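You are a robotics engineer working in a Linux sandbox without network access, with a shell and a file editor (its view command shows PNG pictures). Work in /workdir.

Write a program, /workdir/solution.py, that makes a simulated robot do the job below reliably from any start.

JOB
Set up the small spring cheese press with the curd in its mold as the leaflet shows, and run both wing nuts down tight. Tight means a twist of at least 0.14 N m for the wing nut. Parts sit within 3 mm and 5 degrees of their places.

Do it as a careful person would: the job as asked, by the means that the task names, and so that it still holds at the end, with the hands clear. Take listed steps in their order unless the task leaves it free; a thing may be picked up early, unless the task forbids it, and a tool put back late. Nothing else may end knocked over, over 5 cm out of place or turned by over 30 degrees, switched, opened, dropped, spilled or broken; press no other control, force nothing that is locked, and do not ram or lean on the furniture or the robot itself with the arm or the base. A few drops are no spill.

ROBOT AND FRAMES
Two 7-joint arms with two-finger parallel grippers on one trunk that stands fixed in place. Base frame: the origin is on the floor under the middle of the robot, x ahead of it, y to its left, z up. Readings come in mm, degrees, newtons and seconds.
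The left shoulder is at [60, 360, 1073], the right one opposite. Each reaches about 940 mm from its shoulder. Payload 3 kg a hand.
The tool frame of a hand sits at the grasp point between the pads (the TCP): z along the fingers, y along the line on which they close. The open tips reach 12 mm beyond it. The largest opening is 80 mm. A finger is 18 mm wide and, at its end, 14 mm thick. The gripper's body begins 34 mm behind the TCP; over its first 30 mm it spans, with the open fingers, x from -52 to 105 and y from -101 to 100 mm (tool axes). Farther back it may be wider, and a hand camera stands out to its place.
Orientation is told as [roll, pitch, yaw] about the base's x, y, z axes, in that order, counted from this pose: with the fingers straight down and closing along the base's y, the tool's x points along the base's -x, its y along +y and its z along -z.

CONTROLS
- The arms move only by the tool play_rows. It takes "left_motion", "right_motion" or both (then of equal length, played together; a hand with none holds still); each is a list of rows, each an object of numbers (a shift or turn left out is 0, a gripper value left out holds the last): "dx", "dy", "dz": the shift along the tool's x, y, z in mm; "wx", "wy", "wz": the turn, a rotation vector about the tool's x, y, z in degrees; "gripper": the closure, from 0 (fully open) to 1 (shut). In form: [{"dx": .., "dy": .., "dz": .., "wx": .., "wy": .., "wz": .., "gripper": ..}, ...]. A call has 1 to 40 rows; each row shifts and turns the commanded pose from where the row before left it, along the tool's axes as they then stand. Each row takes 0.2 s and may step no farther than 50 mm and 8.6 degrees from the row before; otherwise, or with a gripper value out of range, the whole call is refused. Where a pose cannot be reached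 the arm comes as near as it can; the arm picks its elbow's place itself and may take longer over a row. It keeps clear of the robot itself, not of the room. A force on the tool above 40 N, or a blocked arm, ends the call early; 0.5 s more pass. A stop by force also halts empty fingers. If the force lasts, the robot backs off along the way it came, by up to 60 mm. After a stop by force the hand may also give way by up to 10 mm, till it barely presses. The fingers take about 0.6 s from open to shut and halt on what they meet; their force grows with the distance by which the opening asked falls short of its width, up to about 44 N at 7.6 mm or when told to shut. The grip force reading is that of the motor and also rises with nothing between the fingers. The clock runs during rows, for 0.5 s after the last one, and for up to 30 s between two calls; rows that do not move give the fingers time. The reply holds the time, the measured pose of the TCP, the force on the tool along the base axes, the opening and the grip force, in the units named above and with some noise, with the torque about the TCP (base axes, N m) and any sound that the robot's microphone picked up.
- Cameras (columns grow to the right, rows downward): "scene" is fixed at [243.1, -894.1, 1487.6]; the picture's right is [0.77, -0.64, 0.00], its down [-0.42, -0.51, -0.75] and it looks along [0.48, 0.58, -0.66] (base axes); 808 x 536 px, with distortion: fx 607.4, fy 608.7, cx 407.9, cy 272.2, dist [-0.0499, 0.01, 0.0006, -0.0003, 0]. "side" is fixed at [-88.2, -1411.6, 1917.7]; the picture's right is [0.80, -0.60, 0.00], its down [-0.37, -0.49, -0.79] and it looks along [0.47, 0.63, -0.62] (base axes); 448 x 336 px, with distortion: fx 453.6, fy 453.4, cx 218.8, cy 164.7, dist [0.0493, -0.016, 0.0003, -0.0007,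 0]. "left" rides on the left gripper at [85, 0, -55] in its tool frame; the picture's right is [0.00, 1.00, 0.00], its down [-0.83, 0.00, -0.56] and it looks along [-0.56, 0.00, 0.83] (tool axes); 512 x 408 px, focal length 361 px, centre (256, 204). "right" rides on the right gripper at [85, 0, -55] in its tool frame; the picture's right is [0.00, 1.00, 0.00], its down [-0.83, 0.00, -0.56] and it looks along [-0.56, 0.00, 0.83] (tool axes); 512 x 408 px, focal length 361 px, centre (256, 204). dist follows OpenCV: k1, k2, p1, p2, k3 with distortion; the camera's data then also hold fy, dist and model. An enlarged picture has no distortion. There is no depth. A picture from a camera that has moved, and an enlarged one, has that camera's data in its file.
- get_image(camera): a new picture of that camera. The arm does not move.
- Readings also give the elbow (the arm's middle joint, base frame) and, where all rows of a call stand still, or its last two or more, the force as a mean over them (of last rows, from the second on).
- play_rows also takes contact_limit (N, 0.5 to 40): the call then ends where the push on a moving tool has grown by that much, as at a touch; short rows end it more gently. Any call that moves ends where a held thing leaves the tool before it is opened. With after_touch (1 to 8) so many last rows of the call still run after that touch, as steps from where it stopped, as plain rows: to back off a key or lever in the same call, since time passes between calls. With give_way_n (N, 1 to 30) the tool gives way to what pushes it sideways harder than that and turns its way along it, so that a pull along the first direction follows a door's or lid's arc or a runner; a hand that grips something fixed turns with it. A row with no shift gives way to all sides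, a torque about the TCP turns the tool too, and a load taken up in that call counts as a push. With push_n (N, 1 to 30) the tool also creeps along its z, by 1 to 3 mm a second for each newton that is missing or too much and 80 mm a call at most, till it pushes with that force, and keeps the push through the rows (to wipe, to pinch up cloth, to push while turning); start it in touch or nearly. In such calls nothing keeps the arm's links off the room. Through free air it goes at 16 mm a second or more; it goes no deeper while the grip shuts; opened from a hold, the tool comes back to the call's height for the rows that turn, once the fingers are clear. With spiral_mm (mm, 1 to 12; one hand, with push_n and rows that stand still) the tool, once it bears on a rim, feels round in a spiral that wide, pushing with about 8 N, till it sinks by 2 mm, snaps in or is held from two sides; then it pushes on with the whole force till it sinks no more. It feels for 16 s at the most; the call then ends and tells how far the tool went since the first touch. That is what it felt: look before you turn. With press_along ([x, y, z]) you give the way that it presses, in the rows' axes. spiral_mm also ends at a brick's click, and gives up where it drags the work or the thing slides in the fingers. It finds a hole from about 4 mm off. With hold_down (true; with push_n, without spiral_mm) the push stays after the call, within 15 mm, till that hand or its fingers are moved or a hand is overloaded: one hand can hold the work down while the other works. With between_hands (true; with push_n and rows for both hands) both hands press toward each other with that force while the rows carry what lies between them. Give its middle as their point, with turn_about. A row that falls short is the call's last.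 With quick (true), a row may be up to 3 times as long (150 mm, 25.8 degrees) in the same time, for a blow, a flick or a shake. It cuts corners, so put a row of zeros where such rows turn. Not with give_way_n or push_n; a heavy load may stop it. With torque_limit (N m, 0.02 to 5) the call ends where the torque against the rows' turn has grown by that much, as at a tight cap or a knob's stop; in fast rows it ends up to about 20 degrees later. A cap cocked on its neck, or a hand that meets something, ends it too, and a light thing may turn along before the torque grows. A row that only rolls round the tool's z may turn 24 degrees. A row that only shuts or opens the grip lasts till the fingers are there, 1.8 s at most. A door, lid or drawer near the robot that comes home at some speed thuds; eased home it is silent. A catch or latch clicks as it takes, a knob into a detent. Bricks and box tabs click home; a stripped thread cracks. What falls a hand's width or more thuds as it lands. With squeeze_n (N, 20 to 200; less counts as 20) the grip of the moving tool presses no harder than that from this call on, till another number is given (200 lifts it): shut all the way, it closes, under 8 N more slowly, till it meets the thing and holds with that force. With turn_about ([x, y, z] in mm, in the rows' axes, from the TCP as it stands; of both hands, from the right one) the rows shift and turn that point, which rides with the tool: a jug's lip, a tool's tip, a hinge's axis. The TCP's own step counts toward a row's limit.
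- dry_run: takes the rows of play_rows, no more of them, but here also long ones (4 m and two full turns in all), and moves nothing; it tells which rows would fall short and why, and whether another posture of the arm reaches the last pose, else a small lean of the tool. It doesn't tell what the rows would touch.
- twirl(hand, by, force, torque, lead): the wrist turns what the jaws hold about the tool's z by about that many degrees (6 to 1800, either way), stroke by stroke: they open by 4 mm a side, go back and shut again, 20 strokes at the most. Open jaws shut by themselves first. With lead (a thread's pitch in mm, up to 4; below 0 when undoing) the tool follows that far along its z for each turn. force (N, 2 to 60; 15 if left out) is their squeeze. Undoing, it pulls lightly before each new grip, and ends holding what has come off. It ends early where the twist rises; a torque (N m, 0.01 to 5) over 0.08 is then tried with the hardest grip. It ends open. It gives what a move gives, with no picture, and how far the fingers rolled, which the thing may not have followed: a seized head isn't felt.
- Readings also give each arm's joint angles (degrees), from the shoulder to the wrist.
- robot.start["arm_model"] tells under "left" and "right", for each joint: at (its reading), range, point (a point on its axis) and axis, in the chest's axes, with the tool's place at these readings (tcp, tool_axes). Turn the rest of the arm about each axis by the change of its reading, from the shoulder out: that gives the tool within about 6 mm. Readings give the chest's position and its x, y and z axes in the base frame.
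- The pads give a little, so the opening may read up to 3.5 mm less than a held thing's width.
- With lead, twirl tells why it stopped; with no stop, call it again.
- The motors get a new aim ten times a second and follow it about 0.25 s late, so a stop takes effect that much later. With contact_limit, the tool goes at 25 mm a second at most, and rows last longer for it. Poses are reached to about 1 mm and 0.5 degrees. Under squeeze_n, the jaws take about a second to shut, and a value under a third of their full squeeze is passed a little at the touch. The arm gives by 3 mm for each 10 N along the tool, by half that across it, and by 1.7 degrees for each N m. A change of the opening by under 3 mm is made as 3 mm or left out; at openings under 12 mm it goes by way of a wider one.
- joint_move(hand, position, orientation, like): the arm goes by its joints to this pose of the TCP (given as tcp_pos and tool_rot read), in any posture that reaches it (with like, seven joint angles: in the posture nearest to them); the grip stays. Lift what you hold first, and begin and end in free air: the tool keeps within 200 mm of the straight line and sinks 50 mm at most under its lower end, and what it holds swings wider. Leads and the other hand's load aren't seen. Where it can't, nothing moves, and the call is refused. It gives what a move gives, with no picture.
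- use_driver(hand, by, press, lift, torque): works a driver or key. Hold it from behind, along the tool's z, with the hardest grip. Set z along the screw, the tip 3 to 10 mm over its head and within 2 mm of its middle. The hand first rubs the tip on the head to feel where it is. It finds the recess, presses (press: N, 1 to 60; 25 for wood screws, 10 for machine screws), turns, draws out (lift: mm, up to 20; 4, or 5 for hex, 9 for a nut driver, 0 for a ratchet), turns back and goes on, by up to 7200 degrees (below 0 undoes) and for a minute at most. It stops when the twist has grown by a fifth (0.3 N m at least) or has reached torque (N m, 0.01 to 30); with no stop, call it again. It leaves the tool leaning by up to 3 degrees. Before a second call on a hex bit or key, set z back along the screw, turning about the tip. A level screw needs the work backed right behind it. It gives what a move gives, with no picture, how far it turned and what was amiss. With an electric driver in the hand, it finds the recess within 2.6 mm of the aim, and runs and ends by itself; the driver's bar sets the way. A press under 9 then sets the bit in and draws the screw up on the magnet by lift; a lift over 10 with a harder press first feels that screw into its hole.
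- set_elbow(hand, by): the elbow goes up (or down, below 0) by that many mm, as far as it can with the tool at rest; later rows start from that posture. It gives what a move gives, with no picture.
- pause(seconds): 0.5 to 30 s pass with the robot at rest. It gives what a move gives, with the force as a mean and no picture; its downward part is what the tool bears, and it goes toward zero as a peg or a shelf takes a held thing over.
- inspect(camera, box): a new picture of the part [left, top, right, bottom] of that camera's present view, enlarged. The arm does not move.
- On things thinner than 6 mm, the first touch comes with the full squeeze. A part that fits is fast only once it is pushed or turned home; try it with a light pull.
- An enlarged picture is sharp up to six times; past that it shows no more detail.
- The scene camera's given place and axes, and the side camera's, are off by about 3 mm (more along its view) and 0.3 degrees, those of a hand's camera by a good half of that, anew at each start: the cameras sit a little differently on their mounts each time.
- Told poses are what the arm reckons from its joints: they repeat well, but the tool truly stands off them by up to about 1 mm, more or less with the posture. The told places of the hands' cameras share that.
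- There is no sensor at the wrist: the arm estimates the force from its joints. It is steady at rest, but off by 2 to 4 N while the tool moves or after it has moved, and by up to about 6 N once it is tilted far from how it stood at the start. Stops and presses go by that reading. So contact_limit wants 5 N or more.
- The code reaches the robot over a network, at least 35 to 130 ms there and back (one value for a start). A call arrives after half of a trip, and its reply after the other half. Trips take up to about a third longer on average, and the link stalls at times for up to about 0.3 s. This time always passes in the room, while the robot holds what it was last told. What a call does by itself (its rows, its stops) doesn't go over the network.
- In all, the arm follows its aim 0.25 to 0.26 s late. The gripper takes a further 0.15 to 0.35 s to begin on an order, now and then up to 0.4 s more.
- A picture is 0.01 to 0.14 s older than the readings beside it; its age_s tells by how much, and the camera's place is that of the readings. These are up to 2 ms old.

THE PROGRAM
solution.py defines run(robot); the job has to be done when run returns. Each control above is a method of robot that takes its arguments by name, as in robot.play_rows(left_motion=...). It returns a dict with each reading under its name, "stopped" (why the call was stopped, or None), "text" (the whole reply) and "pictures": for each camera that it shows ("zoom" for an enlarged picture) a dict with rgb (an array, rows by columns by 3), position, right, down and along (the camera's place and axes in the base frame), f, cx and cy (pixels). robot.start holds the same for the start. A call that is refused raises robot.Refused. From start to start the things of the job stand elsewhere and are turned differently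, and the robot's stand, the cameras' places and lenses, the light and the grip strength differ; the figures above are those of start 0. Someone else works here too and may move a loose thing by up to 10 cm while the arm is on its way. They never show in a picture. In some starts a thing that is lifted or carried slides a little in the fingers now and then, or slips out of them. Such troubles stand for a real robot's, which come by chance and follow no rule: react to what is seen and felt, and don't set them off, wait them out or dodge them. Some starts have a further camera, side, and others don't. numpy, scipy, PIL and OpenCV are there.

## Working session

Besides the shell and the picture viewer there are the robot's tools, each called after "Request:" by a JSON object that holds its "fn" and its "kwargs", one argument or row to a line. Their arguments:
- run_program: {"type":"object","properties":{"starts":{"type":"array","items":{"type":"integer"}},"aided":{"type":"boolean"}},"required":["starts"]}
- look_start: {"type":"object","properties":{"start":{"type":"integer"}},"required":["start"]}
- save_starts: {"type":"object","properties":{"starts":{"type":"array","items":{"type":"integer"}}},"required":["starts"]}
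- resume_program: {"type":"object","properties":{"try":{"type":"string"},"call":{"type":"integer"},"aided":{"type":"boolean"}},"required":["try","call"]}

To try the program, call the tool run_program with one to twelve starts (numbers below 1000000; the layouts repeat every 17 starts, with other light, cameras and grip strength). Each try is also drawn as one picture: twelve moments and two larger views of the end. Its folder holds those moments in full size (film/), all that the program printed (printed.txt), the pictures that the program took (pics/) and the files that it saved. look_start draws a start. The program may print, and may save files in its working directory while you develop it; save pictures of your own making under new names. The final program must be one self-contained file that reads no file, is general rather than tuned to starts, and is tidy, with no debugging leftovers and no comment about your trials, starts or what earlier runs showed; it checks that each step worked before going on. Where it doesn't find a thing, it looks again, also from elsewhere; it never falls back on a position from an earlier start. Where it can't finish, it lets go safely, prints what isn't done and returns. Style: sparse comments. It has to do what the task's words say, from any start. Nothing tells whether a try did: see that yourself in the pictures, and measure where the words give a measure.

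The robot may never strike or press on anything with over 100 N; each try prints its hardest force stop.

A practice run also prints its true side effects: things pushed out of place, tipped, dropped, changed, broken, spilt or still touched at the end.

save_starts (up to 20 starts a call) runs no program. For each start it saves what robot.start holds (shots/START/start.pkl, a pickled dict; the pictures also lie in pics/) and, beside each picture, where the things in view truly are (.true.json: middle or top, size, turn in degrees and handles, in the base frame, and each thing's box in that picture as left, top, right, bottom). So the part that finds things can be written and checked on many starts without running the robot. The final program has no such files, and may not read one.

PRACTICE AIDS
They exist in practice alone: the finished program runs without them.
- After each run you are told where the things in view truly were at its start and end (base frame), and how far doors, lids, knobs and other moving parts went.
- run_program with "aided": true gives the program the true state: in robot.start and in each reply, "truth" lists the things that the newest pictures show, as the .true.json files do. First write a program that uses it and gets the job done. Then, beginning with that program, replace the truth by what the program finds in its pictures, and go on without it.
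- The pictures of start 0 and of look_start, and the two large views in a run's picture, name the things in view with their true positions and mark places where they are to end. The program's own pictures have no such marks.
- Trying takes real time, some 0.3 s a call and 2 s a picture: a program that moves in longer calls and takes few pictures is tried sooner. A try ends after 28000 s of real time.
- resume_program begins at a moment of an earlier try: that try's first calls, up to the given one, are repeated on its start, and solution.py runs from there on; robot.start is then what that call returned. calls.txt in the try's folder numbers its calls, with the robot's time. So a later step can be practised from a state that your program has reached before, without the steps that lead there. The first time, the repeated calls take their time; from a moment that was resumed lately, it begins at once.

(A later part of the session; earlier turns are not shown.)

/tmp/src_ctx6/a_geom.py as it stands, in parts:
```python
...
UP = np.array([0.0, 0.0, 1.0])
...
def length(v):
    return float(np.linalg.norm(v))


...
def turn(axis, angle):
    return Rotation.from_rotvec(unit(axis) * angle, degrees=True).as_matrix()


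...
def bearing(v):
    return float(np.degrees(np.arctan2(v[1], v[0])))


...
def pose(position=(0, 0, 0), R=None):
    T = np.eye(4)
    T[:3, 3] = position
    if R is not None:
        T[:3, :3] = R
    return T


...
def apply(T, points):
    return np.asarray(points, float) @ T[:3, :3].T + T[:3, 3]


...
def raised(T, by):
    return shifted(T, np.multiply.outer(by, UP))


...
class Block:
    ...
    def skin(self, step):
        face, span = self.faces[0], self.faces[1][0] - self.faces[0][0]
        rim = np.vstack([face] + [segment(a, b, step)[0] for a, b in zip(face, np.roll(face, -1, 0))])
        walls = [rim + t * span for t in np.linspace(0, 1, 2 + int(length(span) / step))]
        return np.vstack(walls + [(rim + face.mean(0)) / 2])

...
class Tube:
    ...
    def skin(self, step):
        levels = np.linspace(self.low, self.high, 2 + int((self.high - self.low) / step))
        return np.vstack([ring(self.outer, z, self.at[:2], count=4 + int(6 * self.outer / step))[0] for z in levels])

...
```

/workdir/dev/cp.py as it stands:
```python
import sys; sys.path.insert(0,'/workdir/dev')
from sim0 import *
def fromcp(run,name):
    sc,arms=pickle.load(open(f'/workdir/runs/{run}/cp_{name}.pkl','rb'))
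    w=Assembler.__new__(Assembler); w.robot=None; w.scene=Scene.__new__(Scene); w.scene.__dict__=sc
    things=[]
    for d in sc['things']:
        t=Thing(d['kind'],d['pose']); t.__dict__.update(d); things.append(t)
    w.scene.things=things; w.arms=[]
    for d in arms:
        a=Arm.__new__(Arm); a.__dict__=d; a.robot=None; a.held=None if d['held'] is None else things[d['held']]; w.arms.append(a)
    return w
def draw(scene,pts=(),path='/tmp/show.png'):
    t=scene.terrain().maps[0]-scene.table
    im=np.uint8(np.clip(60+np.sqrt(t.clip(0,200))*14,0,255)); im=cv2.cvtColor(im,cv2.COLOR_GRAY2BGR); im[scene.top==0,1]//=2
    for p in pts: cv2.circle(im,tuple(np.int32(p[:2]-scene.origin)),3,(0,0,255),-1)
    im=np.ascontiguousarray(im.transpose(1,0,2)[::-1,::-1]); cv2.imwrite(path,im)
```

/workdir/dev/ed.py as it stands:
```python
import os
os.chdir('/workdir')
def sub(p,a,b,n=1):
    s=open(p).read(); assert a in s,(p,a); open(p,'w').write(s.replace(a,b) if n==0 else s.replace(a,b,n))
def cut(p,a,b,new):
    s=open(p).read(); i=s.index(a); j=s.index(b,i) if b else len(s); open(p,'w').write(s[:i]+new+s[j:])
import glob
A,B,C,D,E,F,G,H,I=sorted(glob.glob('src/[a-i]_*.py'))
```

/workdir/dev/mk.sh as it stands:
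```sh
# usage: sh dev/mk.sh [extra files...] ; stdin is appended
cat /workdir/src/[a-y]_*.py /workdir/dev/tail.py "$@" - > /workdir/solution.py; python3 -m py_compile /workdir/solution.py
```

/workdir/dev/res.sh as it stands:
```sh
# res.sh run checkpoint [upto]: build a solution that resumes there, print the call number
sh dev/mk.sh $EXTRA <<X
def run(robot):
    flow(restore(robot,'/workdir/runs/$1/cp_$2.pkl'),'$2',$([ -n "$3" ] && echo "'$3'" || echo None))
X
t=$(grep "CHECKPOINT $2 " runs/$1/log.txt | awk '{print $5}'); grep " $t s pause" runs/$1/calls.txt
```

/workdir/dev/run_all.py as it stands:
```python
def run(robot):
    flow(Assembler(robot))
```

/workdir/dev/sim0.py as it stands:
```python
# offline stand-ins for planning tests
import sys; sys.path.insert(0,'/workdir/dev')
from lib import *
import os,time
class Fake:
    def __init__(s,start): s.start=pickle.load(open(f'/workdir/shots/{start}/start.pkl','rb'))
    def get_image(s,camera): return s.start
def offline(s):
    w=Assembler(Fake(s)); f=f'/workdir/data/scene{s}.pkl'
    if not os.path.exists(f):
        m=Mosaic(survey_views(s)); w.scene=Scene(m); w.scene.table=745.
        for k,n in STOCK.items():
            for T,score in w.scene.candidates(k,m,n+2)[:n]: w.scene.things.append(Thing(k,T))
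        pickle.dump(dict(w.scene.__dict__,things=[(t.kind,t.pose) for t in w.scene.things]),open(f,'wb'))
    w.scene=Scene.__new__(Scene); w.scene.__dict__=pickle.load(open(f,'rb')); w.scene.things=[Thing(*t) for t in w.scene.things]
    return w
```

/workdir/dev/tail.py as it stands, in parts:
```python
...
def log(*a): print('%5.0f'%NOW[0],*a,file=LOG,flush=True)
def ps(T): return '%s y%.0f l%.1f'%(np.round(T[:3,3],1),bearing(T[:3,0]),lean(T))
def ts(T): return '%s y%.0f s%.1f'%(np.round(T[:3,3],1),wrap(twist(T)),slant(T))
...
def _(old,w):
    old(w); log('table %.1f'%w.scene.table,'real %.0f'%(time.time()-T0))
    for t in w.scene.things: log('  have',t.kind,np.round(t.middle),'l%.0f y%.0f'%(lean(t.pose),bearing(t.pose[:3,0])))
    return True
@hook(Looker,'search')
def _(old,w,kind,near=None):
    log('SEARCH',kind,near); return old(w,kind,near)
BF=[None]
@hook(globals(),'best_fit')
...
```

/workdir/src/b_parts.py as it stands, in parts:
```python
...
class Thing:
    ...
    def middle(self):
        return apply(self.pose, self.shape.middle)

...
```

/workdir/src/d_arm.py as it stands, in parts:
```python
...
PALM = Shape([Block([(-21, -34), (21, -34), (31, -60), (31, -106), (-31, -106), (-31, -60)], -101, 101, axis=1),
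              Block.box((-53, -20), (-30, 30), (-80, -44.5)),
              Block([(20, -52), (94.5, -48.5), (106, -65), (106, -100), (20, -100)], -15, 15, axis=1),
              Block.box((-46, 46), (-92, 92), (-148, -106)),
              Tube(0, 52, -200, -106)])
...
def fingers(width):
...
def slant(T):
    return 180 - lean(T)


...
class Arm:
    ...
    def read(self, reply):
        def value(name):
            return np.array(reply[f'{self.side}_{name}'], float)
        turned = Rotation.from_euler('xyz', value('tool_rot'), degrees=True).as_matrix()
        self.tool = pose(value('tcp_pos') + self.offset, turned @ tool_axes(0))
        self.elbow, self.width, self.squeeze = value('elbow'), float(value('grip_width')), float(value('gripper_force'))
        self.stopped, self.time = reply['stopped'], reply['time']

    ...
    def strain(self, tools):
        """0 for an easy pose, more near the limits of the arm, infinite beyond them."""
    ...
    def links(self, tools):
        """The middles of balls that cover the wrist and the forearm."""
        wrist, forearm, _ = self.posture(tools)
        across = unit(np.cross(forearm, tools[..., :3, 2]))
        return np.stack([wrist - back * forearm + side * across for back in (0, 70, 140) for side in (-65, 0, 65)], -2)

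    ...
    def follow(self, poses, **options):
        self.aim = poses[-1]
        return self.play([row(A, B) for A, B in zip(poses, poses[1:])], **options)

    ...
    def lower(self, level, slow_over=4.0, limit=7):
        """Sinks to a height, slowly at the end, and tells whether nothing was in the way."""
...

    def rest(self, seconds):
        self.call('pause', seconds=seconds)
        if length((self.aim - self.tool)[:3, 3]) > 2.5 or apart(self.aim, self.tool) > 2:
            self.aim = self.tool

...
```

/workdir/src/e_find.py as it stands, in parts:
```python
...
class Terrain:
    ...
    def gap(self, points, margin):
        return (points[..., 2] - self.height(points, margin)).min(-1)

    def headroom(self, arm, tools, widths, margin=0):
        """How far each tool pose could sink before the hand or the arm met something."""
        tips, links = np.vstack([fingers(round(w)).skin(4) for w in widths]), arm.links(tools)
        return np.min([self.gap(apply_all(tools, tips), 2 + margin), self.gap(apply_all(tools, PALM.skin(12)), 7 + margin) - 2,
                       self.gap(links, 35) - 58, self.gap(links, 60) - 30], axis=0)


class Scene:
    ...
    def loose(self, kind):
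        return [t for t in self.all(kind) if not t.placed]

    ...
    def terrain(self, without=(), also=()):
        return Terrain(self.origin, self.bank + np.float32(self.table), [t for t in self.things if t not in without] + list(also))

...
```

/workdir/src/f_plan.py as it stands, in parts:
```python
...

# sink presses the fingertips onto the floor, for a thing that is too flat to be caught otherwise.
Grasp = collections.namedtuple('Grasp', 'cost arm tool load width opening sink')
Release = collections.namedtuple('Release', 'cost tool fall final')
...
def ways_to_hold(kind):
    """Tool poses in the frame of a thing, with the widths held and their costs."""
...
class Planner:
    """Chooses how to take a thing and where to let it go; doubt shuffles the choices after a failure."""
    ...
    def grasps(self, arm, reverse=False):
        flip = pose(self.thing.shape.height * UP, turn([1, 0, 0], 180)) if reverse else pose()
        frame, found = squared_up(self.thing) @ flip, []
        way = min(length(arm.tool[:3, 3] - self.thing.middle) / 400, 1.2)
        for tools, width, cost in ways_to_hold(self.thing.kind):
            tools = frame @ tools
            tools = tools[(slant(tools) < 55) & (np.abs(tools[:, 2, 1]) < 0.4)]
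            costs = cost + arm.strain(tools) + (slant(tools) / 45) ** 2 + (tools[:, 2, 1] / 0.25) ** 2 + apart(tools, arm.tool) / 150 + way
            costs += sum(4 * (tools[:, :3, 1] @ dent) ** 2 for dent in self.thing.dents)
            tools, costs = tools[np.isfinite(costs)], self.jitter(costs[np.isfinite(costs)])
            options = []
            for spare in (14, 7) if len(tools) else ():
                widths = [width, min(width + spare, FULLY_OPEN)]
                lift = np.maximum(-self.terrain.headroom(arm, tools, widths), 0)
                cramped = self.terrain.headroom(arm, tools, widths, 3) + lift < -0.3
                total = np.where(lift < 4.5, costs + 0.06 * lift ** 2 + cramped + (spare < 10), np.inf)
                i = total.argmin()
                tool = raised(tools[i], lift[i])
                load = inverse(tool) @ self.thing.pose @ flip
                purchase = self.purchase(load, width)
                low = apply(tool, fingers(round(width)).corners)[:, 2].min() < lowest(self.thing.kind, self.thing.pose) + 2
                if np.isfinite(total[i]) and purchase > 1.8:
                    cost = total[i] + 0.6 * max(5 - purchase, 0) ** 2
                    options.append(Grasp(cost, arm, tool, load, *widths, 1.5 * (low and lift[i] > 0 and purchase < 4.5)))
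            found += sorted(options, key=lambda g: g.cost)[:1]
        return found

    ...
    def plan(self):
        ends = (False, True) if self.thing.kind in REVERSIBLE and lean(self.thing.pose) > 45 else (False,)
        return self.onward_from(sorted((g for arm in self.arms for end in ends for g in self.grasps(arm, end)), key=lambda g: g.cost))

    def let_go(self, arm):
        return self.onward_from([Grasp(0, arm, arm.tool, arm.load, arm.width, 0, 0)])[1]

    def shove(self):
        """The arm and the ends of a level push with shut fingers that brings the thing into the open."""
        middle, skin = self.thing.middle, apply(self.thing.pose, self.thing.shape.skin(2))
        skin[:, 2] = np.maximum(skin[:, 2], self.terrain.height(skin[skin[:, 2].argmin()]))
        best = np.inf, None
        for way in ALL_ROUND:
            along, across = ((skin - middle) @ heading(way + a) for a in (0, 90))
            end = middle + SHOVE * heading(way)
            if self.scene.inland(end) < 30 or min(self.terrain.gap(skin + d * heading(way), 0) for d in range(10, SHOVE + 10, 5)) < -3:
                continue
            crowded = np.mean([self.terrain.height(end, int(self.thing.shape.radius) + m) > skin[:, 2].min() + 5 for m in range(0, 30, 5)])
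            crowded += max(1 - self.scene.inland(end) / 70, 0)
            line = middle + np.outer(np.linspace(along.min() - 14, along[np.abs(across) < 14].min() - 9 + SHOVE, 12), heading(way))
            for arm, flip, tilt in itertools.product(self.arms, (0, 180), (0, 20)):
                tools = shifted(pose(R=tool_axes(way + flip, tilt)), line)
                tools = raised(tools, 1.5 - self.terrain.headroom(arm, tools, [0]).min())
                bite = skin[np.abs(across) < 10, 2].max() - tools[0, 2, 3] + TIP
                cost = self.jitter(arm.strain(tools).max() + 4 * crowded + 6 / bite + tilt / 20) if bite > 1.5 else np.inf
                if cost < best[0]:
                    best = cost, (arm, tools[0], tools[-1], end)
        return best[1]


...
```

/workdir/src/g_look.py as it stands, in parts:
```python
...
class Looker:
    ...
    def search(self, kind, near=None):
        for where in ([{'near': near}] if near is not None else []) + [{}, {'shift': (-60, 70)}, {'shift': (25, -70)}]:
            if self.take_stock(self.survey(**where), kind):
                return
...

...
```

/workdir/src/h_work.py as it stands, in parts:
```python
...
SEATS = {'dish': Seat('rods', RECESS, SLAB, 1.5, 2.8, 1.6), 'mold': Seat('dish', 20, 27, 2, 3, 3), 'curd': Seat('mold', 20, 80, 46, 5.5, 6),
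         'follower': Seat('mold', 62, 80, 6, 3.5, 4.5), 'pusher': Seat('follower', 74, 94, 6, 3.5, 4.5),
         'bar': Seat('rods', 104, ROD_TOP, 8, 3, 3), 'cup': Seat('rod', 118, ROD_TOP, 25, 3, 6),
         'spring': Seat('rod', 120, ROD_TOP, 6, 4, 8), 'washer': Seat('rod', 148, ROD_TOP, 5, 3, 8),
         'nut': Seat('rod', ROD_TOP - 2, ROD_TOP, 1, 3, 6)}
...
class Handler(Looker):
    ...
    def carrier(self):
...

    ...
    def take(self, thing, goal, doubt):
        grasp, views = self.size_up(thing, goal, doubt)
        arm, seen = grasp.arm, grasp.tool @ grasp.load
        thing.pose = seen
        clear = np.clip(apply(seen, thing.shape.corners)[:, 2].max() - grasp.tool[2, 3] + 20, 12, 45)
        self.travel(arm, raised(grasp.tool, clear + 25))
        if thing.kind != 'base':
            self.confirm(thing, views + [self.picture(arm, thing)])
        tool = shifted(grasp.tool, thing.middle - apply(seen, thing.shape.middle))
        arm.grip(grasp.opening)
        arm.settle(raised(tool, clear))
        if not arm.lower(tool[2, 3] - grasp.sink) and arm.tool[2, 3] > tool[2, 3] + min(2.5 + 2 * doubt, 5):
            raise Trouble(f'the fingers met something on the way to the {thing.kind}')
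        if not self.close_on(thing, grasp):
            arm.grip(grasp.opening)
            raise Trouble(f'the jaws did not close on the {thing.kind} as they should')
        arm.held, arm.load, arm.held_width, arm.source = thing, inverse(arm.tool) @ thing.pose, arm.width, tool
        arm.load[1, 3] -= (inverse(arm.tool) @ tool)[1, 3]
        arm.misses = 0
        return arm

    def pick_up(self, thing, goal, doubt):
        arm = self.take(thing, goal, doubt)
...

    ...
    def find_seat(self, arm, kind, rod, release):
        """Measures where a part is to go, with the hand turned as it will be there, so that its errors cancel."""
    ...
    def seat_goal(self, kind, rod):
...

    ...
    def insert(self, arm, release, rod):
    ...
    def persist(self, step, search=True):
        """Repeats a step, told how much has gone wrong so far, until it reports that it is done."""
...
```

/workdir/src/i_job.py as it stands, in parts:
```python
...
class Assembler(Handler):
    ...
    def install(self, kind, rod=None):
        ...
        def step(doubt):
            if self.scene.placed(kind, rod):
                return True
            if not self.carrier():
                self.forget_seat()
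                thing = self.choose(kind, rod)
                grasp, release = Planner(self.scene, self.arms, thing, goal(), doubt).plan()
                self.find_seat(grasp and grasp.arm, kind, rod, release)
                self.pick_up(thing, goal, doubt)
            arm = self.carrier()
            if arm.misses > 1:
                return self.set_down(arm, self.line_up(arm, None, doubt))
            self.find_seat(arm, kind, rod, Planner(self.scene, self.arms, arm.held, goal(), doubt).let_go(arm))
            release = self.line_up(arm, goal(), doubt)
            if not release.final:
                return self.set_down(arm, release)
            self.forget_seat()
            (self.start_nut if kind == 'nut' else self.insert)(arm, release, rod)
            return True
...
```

```bash
cd /workdir; for r in 51 52; do echo "### $r"; awk '/== follower/{f=1} f' runs/034_start$r/log.txt | grep -v "elbow\|lowered True" | cut -c1-215 | uniq | head -22; done; grep -B6 -A3 "force on the tool\b.*40\|above 40\|hardest" runs/034_start54/log.txt | cut -c1-330 | head -14
```

```text
### 51
  447 == follower
  447   plan follower n2 right grasp 4.0 [ 921.9 -534.2  776.9] y-30 s36.5 open 30 -> stage 2.3 [ 643.3 -289.   779.3] y120 s28.0 fall 0.0 lean 8 0.9s
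  454   recognise #38 follower 0.40 [ 926.3 -537.5  745.9] y-0 l0.4 mid [ 926.2 -537.4  761.4] moved [ 1.1 -1.4  0. ]
  454   plan follower n0 none 0.0s
  454   SHOVE follower None 0.2s
  454 TROUBLE no hand can take the follower where it lies
  460   plan follower n0 none 0.0s
  470   recognise #39 follower 0.55 [ 925.  -536.7  745.4] y-0 l0.1 mid [ 925.  -536.7  760.9] moved [-1.2  0.8 -0.5]
  470   plan follower n1 right grasp 4.7 [ 921.9 -534.9  776.3] y-30 s36.1 open 30 -> stage 2.3 [ 642.5 -288.1  780.7] y60 s24.0 fall 0.0 lean 12 0.8s
  481   recognise #40 follower 0.40 [ 926.3 -537.4  746.2] y-0 l0.5 mid [ 926.2 -537.4  761.7] moved [ 1.2 -0.7  0.7]
  481   plan follower n0 none 0.0s
  481   SHOVE follower None 0.2s
  481 TROUBLE no hand can take the follower where it lies
  486   plan follower n0 none 0.0s
  496   recognise #41 follower 0.56 [ 924.9 -536.6  745.7] y-0 l0.1 mid [ 924.9 -536.6  761.2] moved [-1.2  0.7 -0.5]
  496   plan follower n1 right grasp 4.7 [ 921.8 -534.9  776.5] y-30 s36.0 open 30 -> stage 2.5 [ 714.5 -648.1  780.7] y45 s24.0 fall 0.0 lean 12 1.0s
  506   recognise #42 follower 0.41 [ 926.4 -537.5  745.9] y-0 l0.5 mid [ 926.3 -537.5  761.4] moved [ 1.4 -0.9  0.2]
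  506   plan follower n0 none 0.0s
  506   SHOVE follower None 0.2s
  506 TROUBLE no hand can take the follower where it lies
  512   plan follower n0 none 0.0s
  521   recognise #43 follower 0.55 [ 925.  -536.6  745.5] y-0 l0.1 mid [ 925.  -536.6  761. ] moved [-1.4  0.9 -0.4]
### 52
  491 == follower
  491   plan follower n21 right grasp 2.8 [ 912.1 -387.9  777.7] y150 s44.6 open 30 -> final 2.5 [681.5 -89.1 837. ] y86 s44.0 fall 3.7 lean 0 0.1s
  498   guide #43 mold 0.58 [681.9 -95.  764.7] y-4 l0.2 moved [ 0.74 -1.75 -0.23] 
  498   plan follower n21 right grasp 3.0 [ 912.1 -387.9  777.7] y150 s44.6 open 30 -> final 2.3 [682.2 -90.9 836.8] y86 s44.0 fall 3.7 lean 0 0.1s
  506   recognise #44 follower 0.59 [ 915.7 -389.2  746.4] y0 l0.3 mid [ 915.6 -389.1  761.9] moved [-0.3  0.9 -1.1]
  506   plan follower n21 right grasp 1.6 [ 912.  -386.9  776.7] y150 s44.3 open 30 -> final 2.3 [682.2 -90.9 836.8] y86 s44.0 fall 3.7 lean 0 0.1s
  508   confirm moved [ 0.29 -0.35 -0.96]
  510     grip 30.0 r [ 912.6 -386.7  822. ] y150 s44.5 err [0.6 0.4 0.5] F [-1.8, -1.3, -1.7] M 0.36 w 29.7 0.0 q [0, 65, -3, 63, -57, 20, -101] 
  517     grip 0.0 r [ 912.4 -387.8  775.7] y150 s43.8 err [ 0.8  0.9 -0.1] F [-0.4, -1.3, 0.3] M 0.33 w 0.0 17.3 q [0, 72, -3, 57, -56, 20, -101] 
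  518     grip 30.0 r [ 912.4 -387.8  775.7] y150 s43.8 err [ 0.8  0.9 -0.1] F [-0.4, -1.3, 0.4] M 0.35 w 30.0 0.1 q [0, 72, -3, 57, -56, 20, -101] 
  518 TROUBLE the jaws did not close on the follower as they should
  525   plan follower n21 right grasp 1.8 [ 912.3 -387.3  775.8] y150 s44.3 open 30 -> final 2.6 [682.2 -90.9 836.8] y86 s44.0 fall 3.7 lean 0 0.1s
  532   guide #46 mold 0.58 [681.9 -95.  764.7] y-4 l0.3 moved [-0.04  0.03  0.  ] 
  532   plan follower n21 right grasp 3.3 [ 912.3 -387.3  775.8] y150 s44.3 open 30 -> final 2.6 [682.2 -90.8 836.8] y86 s44.0 fall 3.7 lean 0 0.1s
  541   recognise #47 follower 0.18 [ 969.1 -391.9  768.8] y-88 l76.0 mid [ 954.  -392.6  772.6] moved [38.1 -3.1 11.6]
  541 TROUBLE the follower is not where it was
  546 SEARCH follower [ 915.94 -389.52  745.46]
  553   plan follower n0 none 0.0s
  558   recognise #48 follower 0.55 [ 973.7 -386.5  745.2] y0 l0.2 mid [ 973.7 -386.5  760.7] moved [-0.1  0.2 -0.3]
  558   plan follower n0 none 0.0s
  558   SHOVE follower None 0.2s
  558 TROUBLE no hand can take the follower where it lies
 1250   plan nut n103 right grasp 3.3 [ 691.3 -564.4  771.6] y61 s9.6 open 52 -> stage 3.8 [ 690.9 -565.2  776.9] y-90 s48.0 fall 0.0 lean 32 2.2s
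 1260   recognise #121 nut 0.59 [ 697.4 -553.   765.8] y-29 l89.1 mid [ 692.5 -562.1  766. ] moved [-0.1  0.1  0.1]
 1260   plan nut n104 right grasp 3.1 [ 691.3 -564.3  771.5] y62 s9.1 open 52 -> stage 3.8 [ 691.8 -534.6  776.8] y75 s48.0 fall 0.0 lean 32 2.1s
 1265   confirm moved [ 0.12  0.06 -0.25]
 1268     grip 52.5 r [ 690.9 -563.9  819.1] y61 s8.9 err [-0.3  0.4 -0.4] F [0.3, -0.4, -0.2] M -0.02 w 51.9 0.0 q [-20, 39, 1, 101, 12, 39, -90] 
 1271     lowered True 0.8 over the level F [0.2 0.4 2.8]
 1272     STOP r [ 691.  -564.7  770.7] y61 s9.1 err [-0.4 -0.4  0.8] F [0.9, -1.3, 1.3] M -0.09 w 48.0 0.1 q [-21, 44, 2, 99, 13, 34, -91] ['stops so far: 1, the hardest at 40 N', 'stopped in row 1 (right hand): the force on the tool passed its limit at 40 N (the readings are from after the stop); the commanded pose is now the 
 1272     grip 0.0 r [ 691.  -564.7  770.7] y61 s9.1 err [0. 0. 0.] F [0.9, -1.3, 1.3] M -0.09 w 48.0 0.1 q [-21, 44, 2, 99, 13, 34, -91] ['stops so far: 1, the hardest at 40 N', 'stopped in row 1 (right hand): the force on the tool passed its limit at 40 N (the readings are from after the stop); the commanded pose is now the me
 1274     grip 52.5 r [ 691.  -564.7  770.7] y61 s9.1 err [0. 0. 0.] F [0.9, -1.0, 0.6] M -0.14 w 52.8 0.1 q [-21, 44, 2, 99, 13, 34, -91] ['stops so far: 1, the hardest at 40 N']
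 1274 TROUBLE the jaws did not close on the nut as they should
 1280   plan nut n96 right grasp 4.4 [ 691.3 -564.5  771.9] y61 s12.9 open 52 -> stage 3.4 [ 702.9 -545.8  777. ] y90 s48.0 fall 0.0 lean 28 2.2s
 1280   plan nut n96 right grasp 4.4 [ 691.3 -564.5  771.9] y61 s12.9 open 52 -> stage 3.4 [ 702.9 -545.8  777. ] y90 s48.0 fall 0.0 lean 28 2.2s
 1289   recognise #123 nut 0.57 [ 697.3 -553.4  766. ] y-29 l89.0 mid [ 692.4 -562.5  766.1] moved [-0.2 -0.4  0.4]
 1289   plan nut n104 right grasp 3.2 [ 691.3 -564.7  771.5] y62 s9.0 open 52 -> stage 3.7 [ 704.5 -535.1  776.7] y60 s48.0 fall 0.0 lean 32 1.7s
```

```bash
cd /workdir; cat > dev/nutstat.py <<'X'
import glob,re,sys
for path in sorted(sum((glob.glob('runs/%s*/log.txt'%r) for r in sys.argv[1:]),[])):
    L=open(path).read().split('\n'); rec=None; low=None
    for i,l in enumerate(L):
        m=re.search(r'recognise #\d+ (\w+) \S+ .* l(\S+) mid',l)
        if m: rec=m[1],float(m[2])
        if 'lowered' in l: low=l.split('lowered')[1][:12]+l.split('F')[-1]
        m=re.search(r'grip 0.0 . \[.*?\] y\S+ s(\S+) .* w (\S+) ',l)
        if m and rec and rec[0]=='nut' and rec[1]>45:
            nxt=next((x for x in L[i+1:] if 'TROUBLE' in x or 'recognise' in x),'')
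            m2=re.search(r' l(\S+) mid',nxt)
            print(path[5:-8],'lean %.0f'%rec[1],'slant',m[1],'w',m[2],low,'->',m2[1] if m2 else nxt[14:70])
X
python3 dev/nutstat.py 032 033 034
```

```text
032_start50 lean 126 slant 13.6 w 38.1  True -0.2 o [-1.  -0.2  1.5] -> 90.8
032_start50 lean 91 slant 27.2 w 36.7  True 1.3 ov [-1.1  0.2  2.2] -> 0.4
033_start50 lean 126 slant 10.1 w 38.1  True 0.2 ov [-0.4  0.5  1.7] -> 90.7
033_start50 lean 90 slant 26.1 w 11.4  True 1.1 ov [-0.6 -0.2  3. ] -> the jaws did not close on the nut as they should
034_start51 lean 80 slant 0.0 w 0.0 None -> 90.5
034_start51 lean 89 slant 9.2 w 37.0  True 1.4 ov [-0.3  0.9  2.5] -> 0.6
034_start52 lean 90 slant 2.2 w 37.9  True 0.9 ov [-0.3  0.8 -0.9] -> 90.4
034_start52 lean 90 slant 30.1 w 3.4  False 2.3 o [-2.   1.   0.9] -> the jaws did not close on the nut as they should
034_start53 lean 89 slant 21.1 w 38.1  True 0.3 ov [-0.5  0.8  1.7] -> 0.9
034_start53 lean 90 slant 0.3 w 13.4  True -0.3 o [0.2 0.5 1.3] -> 90.1
034_start53 lean 90 slant 9.5 w 36.8  True 0.8 ov [-0.4  0.5  2.3] -> 1.1
034_start54 lean 90 slant 33.5 w 38.1  True 0.8 ov [ 1.  -0.4  2.3] -> 0.8
034_start54 lean 90 slant 0.1 w 13.5  True 0.1 ov [-0.3  1.7  1.2] -> 90.0
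034_start54 lean 89 slant 9.1 w 36.6  True 1.2 ov [-1.7  1.6  2.7] -> stopped in row 4 (right hand): the held thing left the t
034_start54 lean 124 slant 8.5 w 38.1  True -0.2 o [-1.   0.7  1.5] -> 89.6
034_start54 lean 89 slant 9.1 w 48.0  True 0.8 ov [0.2 0.4 2.8] -> the jaws did not close on the nut as they should
034_start54 lean 89 slant 8.8 w 36.6  True 0.9 ov [0.2 1.2 4. ] -> 2.0
034_start55 lean 97 slant 0.2 w 0.0 None -> 89.8
034_start55 lean 89 slant 9.5 w 36.7  True 1.7 ov [-1.7  0.   4.3] -> 0.9
034_start55 lean 89 slant 25.2 w 36.7  False 2.3 o [-1.7 -0.8  6.6] -> 1.0
034_start56 lean 90 slant 38.1 w 36.6  True 1.7 ov [-1.3 -0.5  5.3] -> stopped in row 4 (right hand): the held thing left the t
034_start56 lean 89 slant 25.7 w 36.6  False 2.1 o [-1.6  2.2  5.8] -> 1.8
034_start56 lean 90 slant 0.2 w 0.0  True 1.6 ov [-3.1 -0.6  0.1] -> 125.0
034_start56 lean 124 slant 12.6 w 37.9  True 0.3 ov [-0.4  0.6  1.1] -> 89.8
034_start56 lean 89 slant 8.6 w 36.6  True 0.8 ov [-0.7  0.5  2.7] -> 0.3
```

```bash
cd /workdir; cat > /tmp/t.py <<'X'
import sys; sys.path.insert(0,'/workdir/dev')
from cp import *
w=fromcp('034_start51','curd')
f=w.scene.loose('follower')[0]; f.pose=pose([926.3,-537.4,745.9])
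p=Planner(w.scene,w.arms,f,w.seat_goal('follower',None)); arm=w.arms[1]
print('table',w.scene.table)
rows=[]
for tools,width,cost in ways_to_hold('follower'):
    tools=f.pose@tools; tools=tools[(slant(tools)<75)&(np.abs(tools[:,2,1])<0.4)]
    st=arm.strain(tools)
    for T,s in zip(tools,st):
        if np.isfinite(s):
            tips=np.vstack([fingers(round(x)).skin(4) for x in (width,width+7)]); t=p.terrain; links=arm.links(T[None])
            g=[t.gap(apply(T,tips),2),t.gap(apply(T,PALM.skin(12)),7)-2,t.gap(links,35)[0]-58,t.gap(links,60)[0]-30]
            rows.append((min(g),width,ts(T),round(float(s),1),np.round(g,1)))
for r in sorted(rows,key=lambda r:-r[0])[:14]: print(r[1:])
draw(w.scene,[f.middle])
X
python3 /tmp/t.py
```

```text
table 745.1992164284198
(16, '[ 923.  -535.5  776.5] y-30 s40.0', 1.8, array([16.3, -6.8, 26.4, 54.4]))
(16, '[ 922.9 -536.5  776.8] y165 s36.0', 1.8, array([16.6, -8.7, 46.3, 74.3]))
(16, '[ 923.  -535.5  776.5] y150 s40.0', 1.8, array([ 16.3, -13.8,  26.4,  54.4]))
(16, '[ 922.6 -536.4  776.5] y165 s40.0', 2.5, array([ 16.3, -13.8,  30.6,  58.6]))
(16, '[ 922.7 -535.3  776.2] y-30 s44.0', 2.1, array([ 16.1, -14.2,  22.5,  50.5]))
(16, '[ 922.7 -535.3  776.2] y150 s44.0', 2.1, array([ 16.1, -18.9,  22.5,  50.5]))
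(16, '[ 922.9 -536.5  776.8] y-15 s36.0', 1.7, array([ 16.6, -25.9,  46.3,  74.3]))
(16, '[ 922.8 -537.4  776.8] y0 s36.0', 1.8, array([ 16.6, -29.8,  39.8,  67.8]))
(50.7, '[ 922.6 -536.4  757.5] y165 s40.0', 2.8, array([ -2.7, -32.8,  11.9,  39.9]))
(16, '[ 922.6 -536.4  776.5] y-15 s40.0', 2.5, array([ 16.3, -33.2,  30.6,  58.6]))
(16, '[ 922.4 -537.4  776.5] y0 s40.0', 2.0, array([ 16.3, -37.4,  25.4,  53.4]))
(16, '[ 922.1 -537.4  776.2] y0 s44.0', 2.8, array([ 16.1, -44.8,  25.3,  53.3]))
(50.7, '[ 922.6 -536.4  757.5] y-15 s40.0', 2.8, array([ -2.7, -52.2,  11.9,  39.9]))
(16, '[ 920.8 -538.9  773.8] y-165 s72.0', 3.9, array([ 16. , -53.2,   3.4,  31.4]))
```

```bash
cd /workdir; awk '/== base/{f=1} /== follower/{f=0} f' runs/034_start52/log.txt | grep "==\|recog\|haul\|TROUB\|SHOVE\|STOP\|SEARCH" | cut -c1-180 | uniq | head -32; grep "have mold b\|have wash" runs/034_start52/log.txt; echo; grep -h "recognise" runs/02[5-9]*/log.txt runs/03*/log.txt | awk '{print}' | python3 -c "
import sys,re,math
for l in sys.stdin:
    m=re.search(r'#\d+ (\w+) (\S+) .*mid \[(.*?)\] moved \[(.*?)\]',l)
    if m:
        v=[float(x) for x in m[4].split()]
" ; grep -c "SEARCH" runs/02[6-9]*/log.txt runs/03*/log.txt | grep -v ":0" | wc -l
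```

```text
  108 == base
  108   haul from cost 20.5 ('[ 796.9 -118.4  744.7] y-3 l0.0', '[683.3 -99.9 744.7] y-8 l0.0', '0.2') 0.2s
  119   recognise #5 nut 0.65 [752.1  19.4 765. ] y-3 l90.4 mid [751.4   9.2 765. ] moved [ 1.2 -1.6  0.1]
  151   recognise #9 nut 0.67 [712.9  44.2 764.3] y-75 l90.4 mid [702.9  41.6 764.2] moved [-0.   3.  -0.5]
  151   haul from cost 20.5 ('[ 796.9 -118.4  744.7] y-3 l0.0', '[683.3 -99.9 744.7] y-8 l0.0', '0.2') 0.3s
  161   recognise #10 nut 0.64 [713.1  43.9 763.4] y-76 l90.0 mid [703.1  41.4 763.4] moved [ 0.1 -0.1 -0.8]
  174 TROUBLE the jaws did not close on the nut as they should
  180   haul from cost 20.5 ('[ 796.9 -118.4  744.7] y-3 l0.0', '[683.3 -99.9 744.7] y-8 l0.0', '0.2') 0.2s
  201   recognise #12 nut 0.69 [723.2  55.9 756.9] y11 l0.2 mid [723.2  55.9 767.2] moved [20.2 14.4  3.7]
  208   recognise #13 nut 0.68 [722.7  56.4 757.3] y11 l0.4 mid [722.7  56.3 767.6] moved [-0.5  0.5  0.4]
  243   recognise #17 nut 0.59 [ 655.  -227.9  745.7] y51 l0.3 mid [ 655.  -227.9  756. ] moved [-0.2 -1.9 -0.3]
  243   haul from cost 20.5 ('[ 796.9 -118.4  744.7] y-3 l0.0', '[683.3 -99.9 744.7] y-8 l0.0', '0.2') 0.2s
  250   recognise #18 base 0.67 [ 797.3 -117.8  744.7] y-3 l0.0 mid [ 797.3 -117.8  824. ] moved [ 0.4  0.6 -0. ]
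  276   recognise #19 base 0.62 [682.5 -95.1 744.7] y-5 l0.0 mid [682.5 -95.1 824. ] moved [-0.3  3.2 -0.5]
  276   haul from cost 0.1 False 0.0s
  277 == dish
  300   recognise #22 dish 0.66 [875.  250.8 754.6] y-180 l0.3 mid [875.  250.8 765.6] moved [5.7 9.7 3.2]
  336 == mold
  347   recognise #28 mold 0.47 [756.6 109.8 756.8] y0 l0.3 mid [756.6 110.  786.8] moved [-2.2 15.3 -2. ]
  383 == curd
  402   recognise #34 curd 0.47 [ 838.8 -334.5  756.2] y0 l0.4 mid [ 838.7 -334.6  777.2] moved [ 0.6  0.8 -0.8]
  415     STOP r [ 839.  -334.6  814.3] y30 s4.6 err [ 0.3 -1.8 -0.8] F [0.0, -2.2, -0.5] M -0.18 w 43.8 0.1 q [-1, 59, 5, 65, -2, 51, -28] ['stopped in row 4 (right hand): the hel
  415 TROUBLE stopped in row 4 (right hand): the held thing left the tool; the commanded pose is now the measured one
  423 SEARCH curd [ 838.86 -334.73  757.6 ]
  440   recognise #36 curd 0.63 [ 825.9 -340.4  756.1] y0 l0.5 mid [ 825.9 -340.2  777.1] moved [-3.4 -1.5 -8.1]
  455   recognise #38 curd 0.62 [ 825.7 -340.3  755.9] y-0 l0.6 mid [ 825.9 -340.3  776.9] moved [ 0.  -0.1 -0.2]
  107   have mold board [760. 135. 757.] l0 y-90
  107   have washer [ 684. -444.  769.] l4 y-0
  107   have washer [685. 107. 766.] l2 y-0

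22
```

```bash
cd /workdir; cat > /tmp/e6.py <<'X'
exec(open('/workdir/dev/ed.py').read())
sub(F,"# sink presses the fingertips onto the floor, for a thing that is too flat to be caught otherwise.\nGrasp = collections.namedtuple('Grasp', 'cost arm tool load width opening sink')",
"# With flat set, the thing is so low that the fingertips have to feel for the floor.\nGrasp = collections.namedtuple('Grasp', 'cost arm tool load width opening flat')")
sub(F,"1.5 * (low and lift[i] > 0 and purchase < 4.5)))","low and lift[i] > 0 and purchase < 4.5))")
sub(F,"Grasp(0, arm, arm.tool, arm.load, arm.width, 0, 0)","Grasp(0, arm, arm.tool, arm.load, arm.width, 0, False)")
sub(H,"""        if not arm.lower(tool[2, 3] - grasp.sink) and arm.tool[2, 3] > tool[2, 3] + min(2.5 + 2 * doubt, 5):
""","""        (arm.touch_down if grasp.flat else arm.lower)(tool[2, 3])
        if arm.tool[2, 3] > tool[2, 3] + min(2.5 + 2 * doubt, 5):
""")
sub(D,"    def rest(self, seconds):",'''    def touch_down(self, level):
        """Feels for a floor at about that height, and stays on it without pressing."""
        self.lower(level - 2)
        if not self.stopped:
            aim = raised(self.aim, self.tool[2, 3] - level + 2)
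            self.follow([self.aim, raised(aim, 2), aim, aim])

    def rest(self, seconds):''')
sub(F,"    def shove(self):",'''    def obstacle(self):
        """A loose part that stands where the hand would have to be, with a stand-in for the room that the hand needs."""
        others = [t for t in self.scene.things if t.kind in SEATS and not t.placed and t is not self.thing]
        self.terrain = self.scene.terrain(others + [self.thing])
        near = {t: self.scene.terrain(self.scene.things, [t]) for t in others if length(t.middle - self.thing.middle) < 250}
        best = np.inf, None
        for grasp in (g for arm in self.arms for g in self.grasps(arm)):
            touched = [t for t, terrain in near.items() if terrain.headroom(grasp.arm, grasp.tool[None], [grasp.opening], 3)[0] < -1]
            cost = grasp.cost + sum(1 + t.shape.radius / 30 for t in touched)
            if touched and cost < best[0]:
                room = pose(np.r_[apply(grasp.tool, [0, 0, -50])[:2], self.scene.table], turn(UP, bearing(grasp.tool[:3, 1])))
                best = cost, (max(touched, key=lambda t: t.middle[2]), Thing('base', room))
        return best[1]

    def shove(self):''')
sub(I,"""                grasp, release = Planner(self.scene, self.arms, thing, goal(), doubt).plan()
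                self.find_seat(grasp and grasp.arm, kind, rod, release)
                self.pick_up(thing, goal, doubt)
            arm = self.carrier()
            if arm.misses > 1:
""","""                planner = Planner(self.scene, self.arms, thing, goal(), doubt)
                grasp, release = planner.plan()
                obstacle = doubt > 0.5 and not grasp and planner.obstacle()
                if obstacle:
                    self.scene.reserved = [obstacle[1], self.scene.base]
                    self.pick_up(obstacle[0], lambda: None, doubt)
                else:
                    self.find_seat(grasp and grasp.arm, kind, rod, release)
                    self.pick_up(thing, goal, doubt)
            arm = self.carrier()
            if arm.held.kind != kind or arm.misses > 1:
""")
sub(I,"""            return True
        self.persist(step)

    def start_nut""","""            return True
        self.scene.reserved = [self.scene.base]
        self.persist(step)

    def start_nut""")
X
python3 /tmp/e6.py
cat > /tmp/t.py <<'X'
import sys,time; sys.path.insert(0,'/workdir/dev')
from cp import *
w=fromcp('034_start51','curd')
f=w.scene.loose('follower')[0]; f.pose=pose([926.3,-537.4,745.9])
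p=Planner(w.scene,w.arms,f,w.seat_goal('follower',None)); t=time.time()
print(p.plan()); o=p.obstacle(); print(o[0].kind,ps(o[1].pose),time.time()-t)
w.scene.reserved=[o[1],w.scene.base]
g,r=Planner(w.scene,w.arms,o[0],None,0.6).plan(); print(g.arm.side,g.cost,ts(g.tool),r.cost,ts(r.tool))
o[0].pose=r.tool@g.load
g,r=Planner(w.scene,w.arms,f,w.seat_goal('follower',None),0.6).plan(); print(g.arm.side,g.cost,ts(g.tool),r.final,r.cost,ts(r.tool))
X
python3 /tmp/t.py; sh dev/res.sh 034_start51 curd bar
```

```text
(None, None)
pusher [ 894.5 -528.9  745.2] y75 l0.0 0.4545772075653076
right 1.4356669544755056 [ 837.6 -548.8  781.1] y-30 s11.8 1.5687680586740749 [ 738.6 -635.8  770. ] y-75 s8.0
right 4.2064384685842615 [ 922.8 -537.4  776.8] y0 s36.0 False 2.294139099963721 [ 643.  -289.2  779.1] y105 s28.0
343 446.6 s pause
```

```bash
cd /workdir; sh dev/mk.sh < dev/run_all.py
```

```text
(no output)
```

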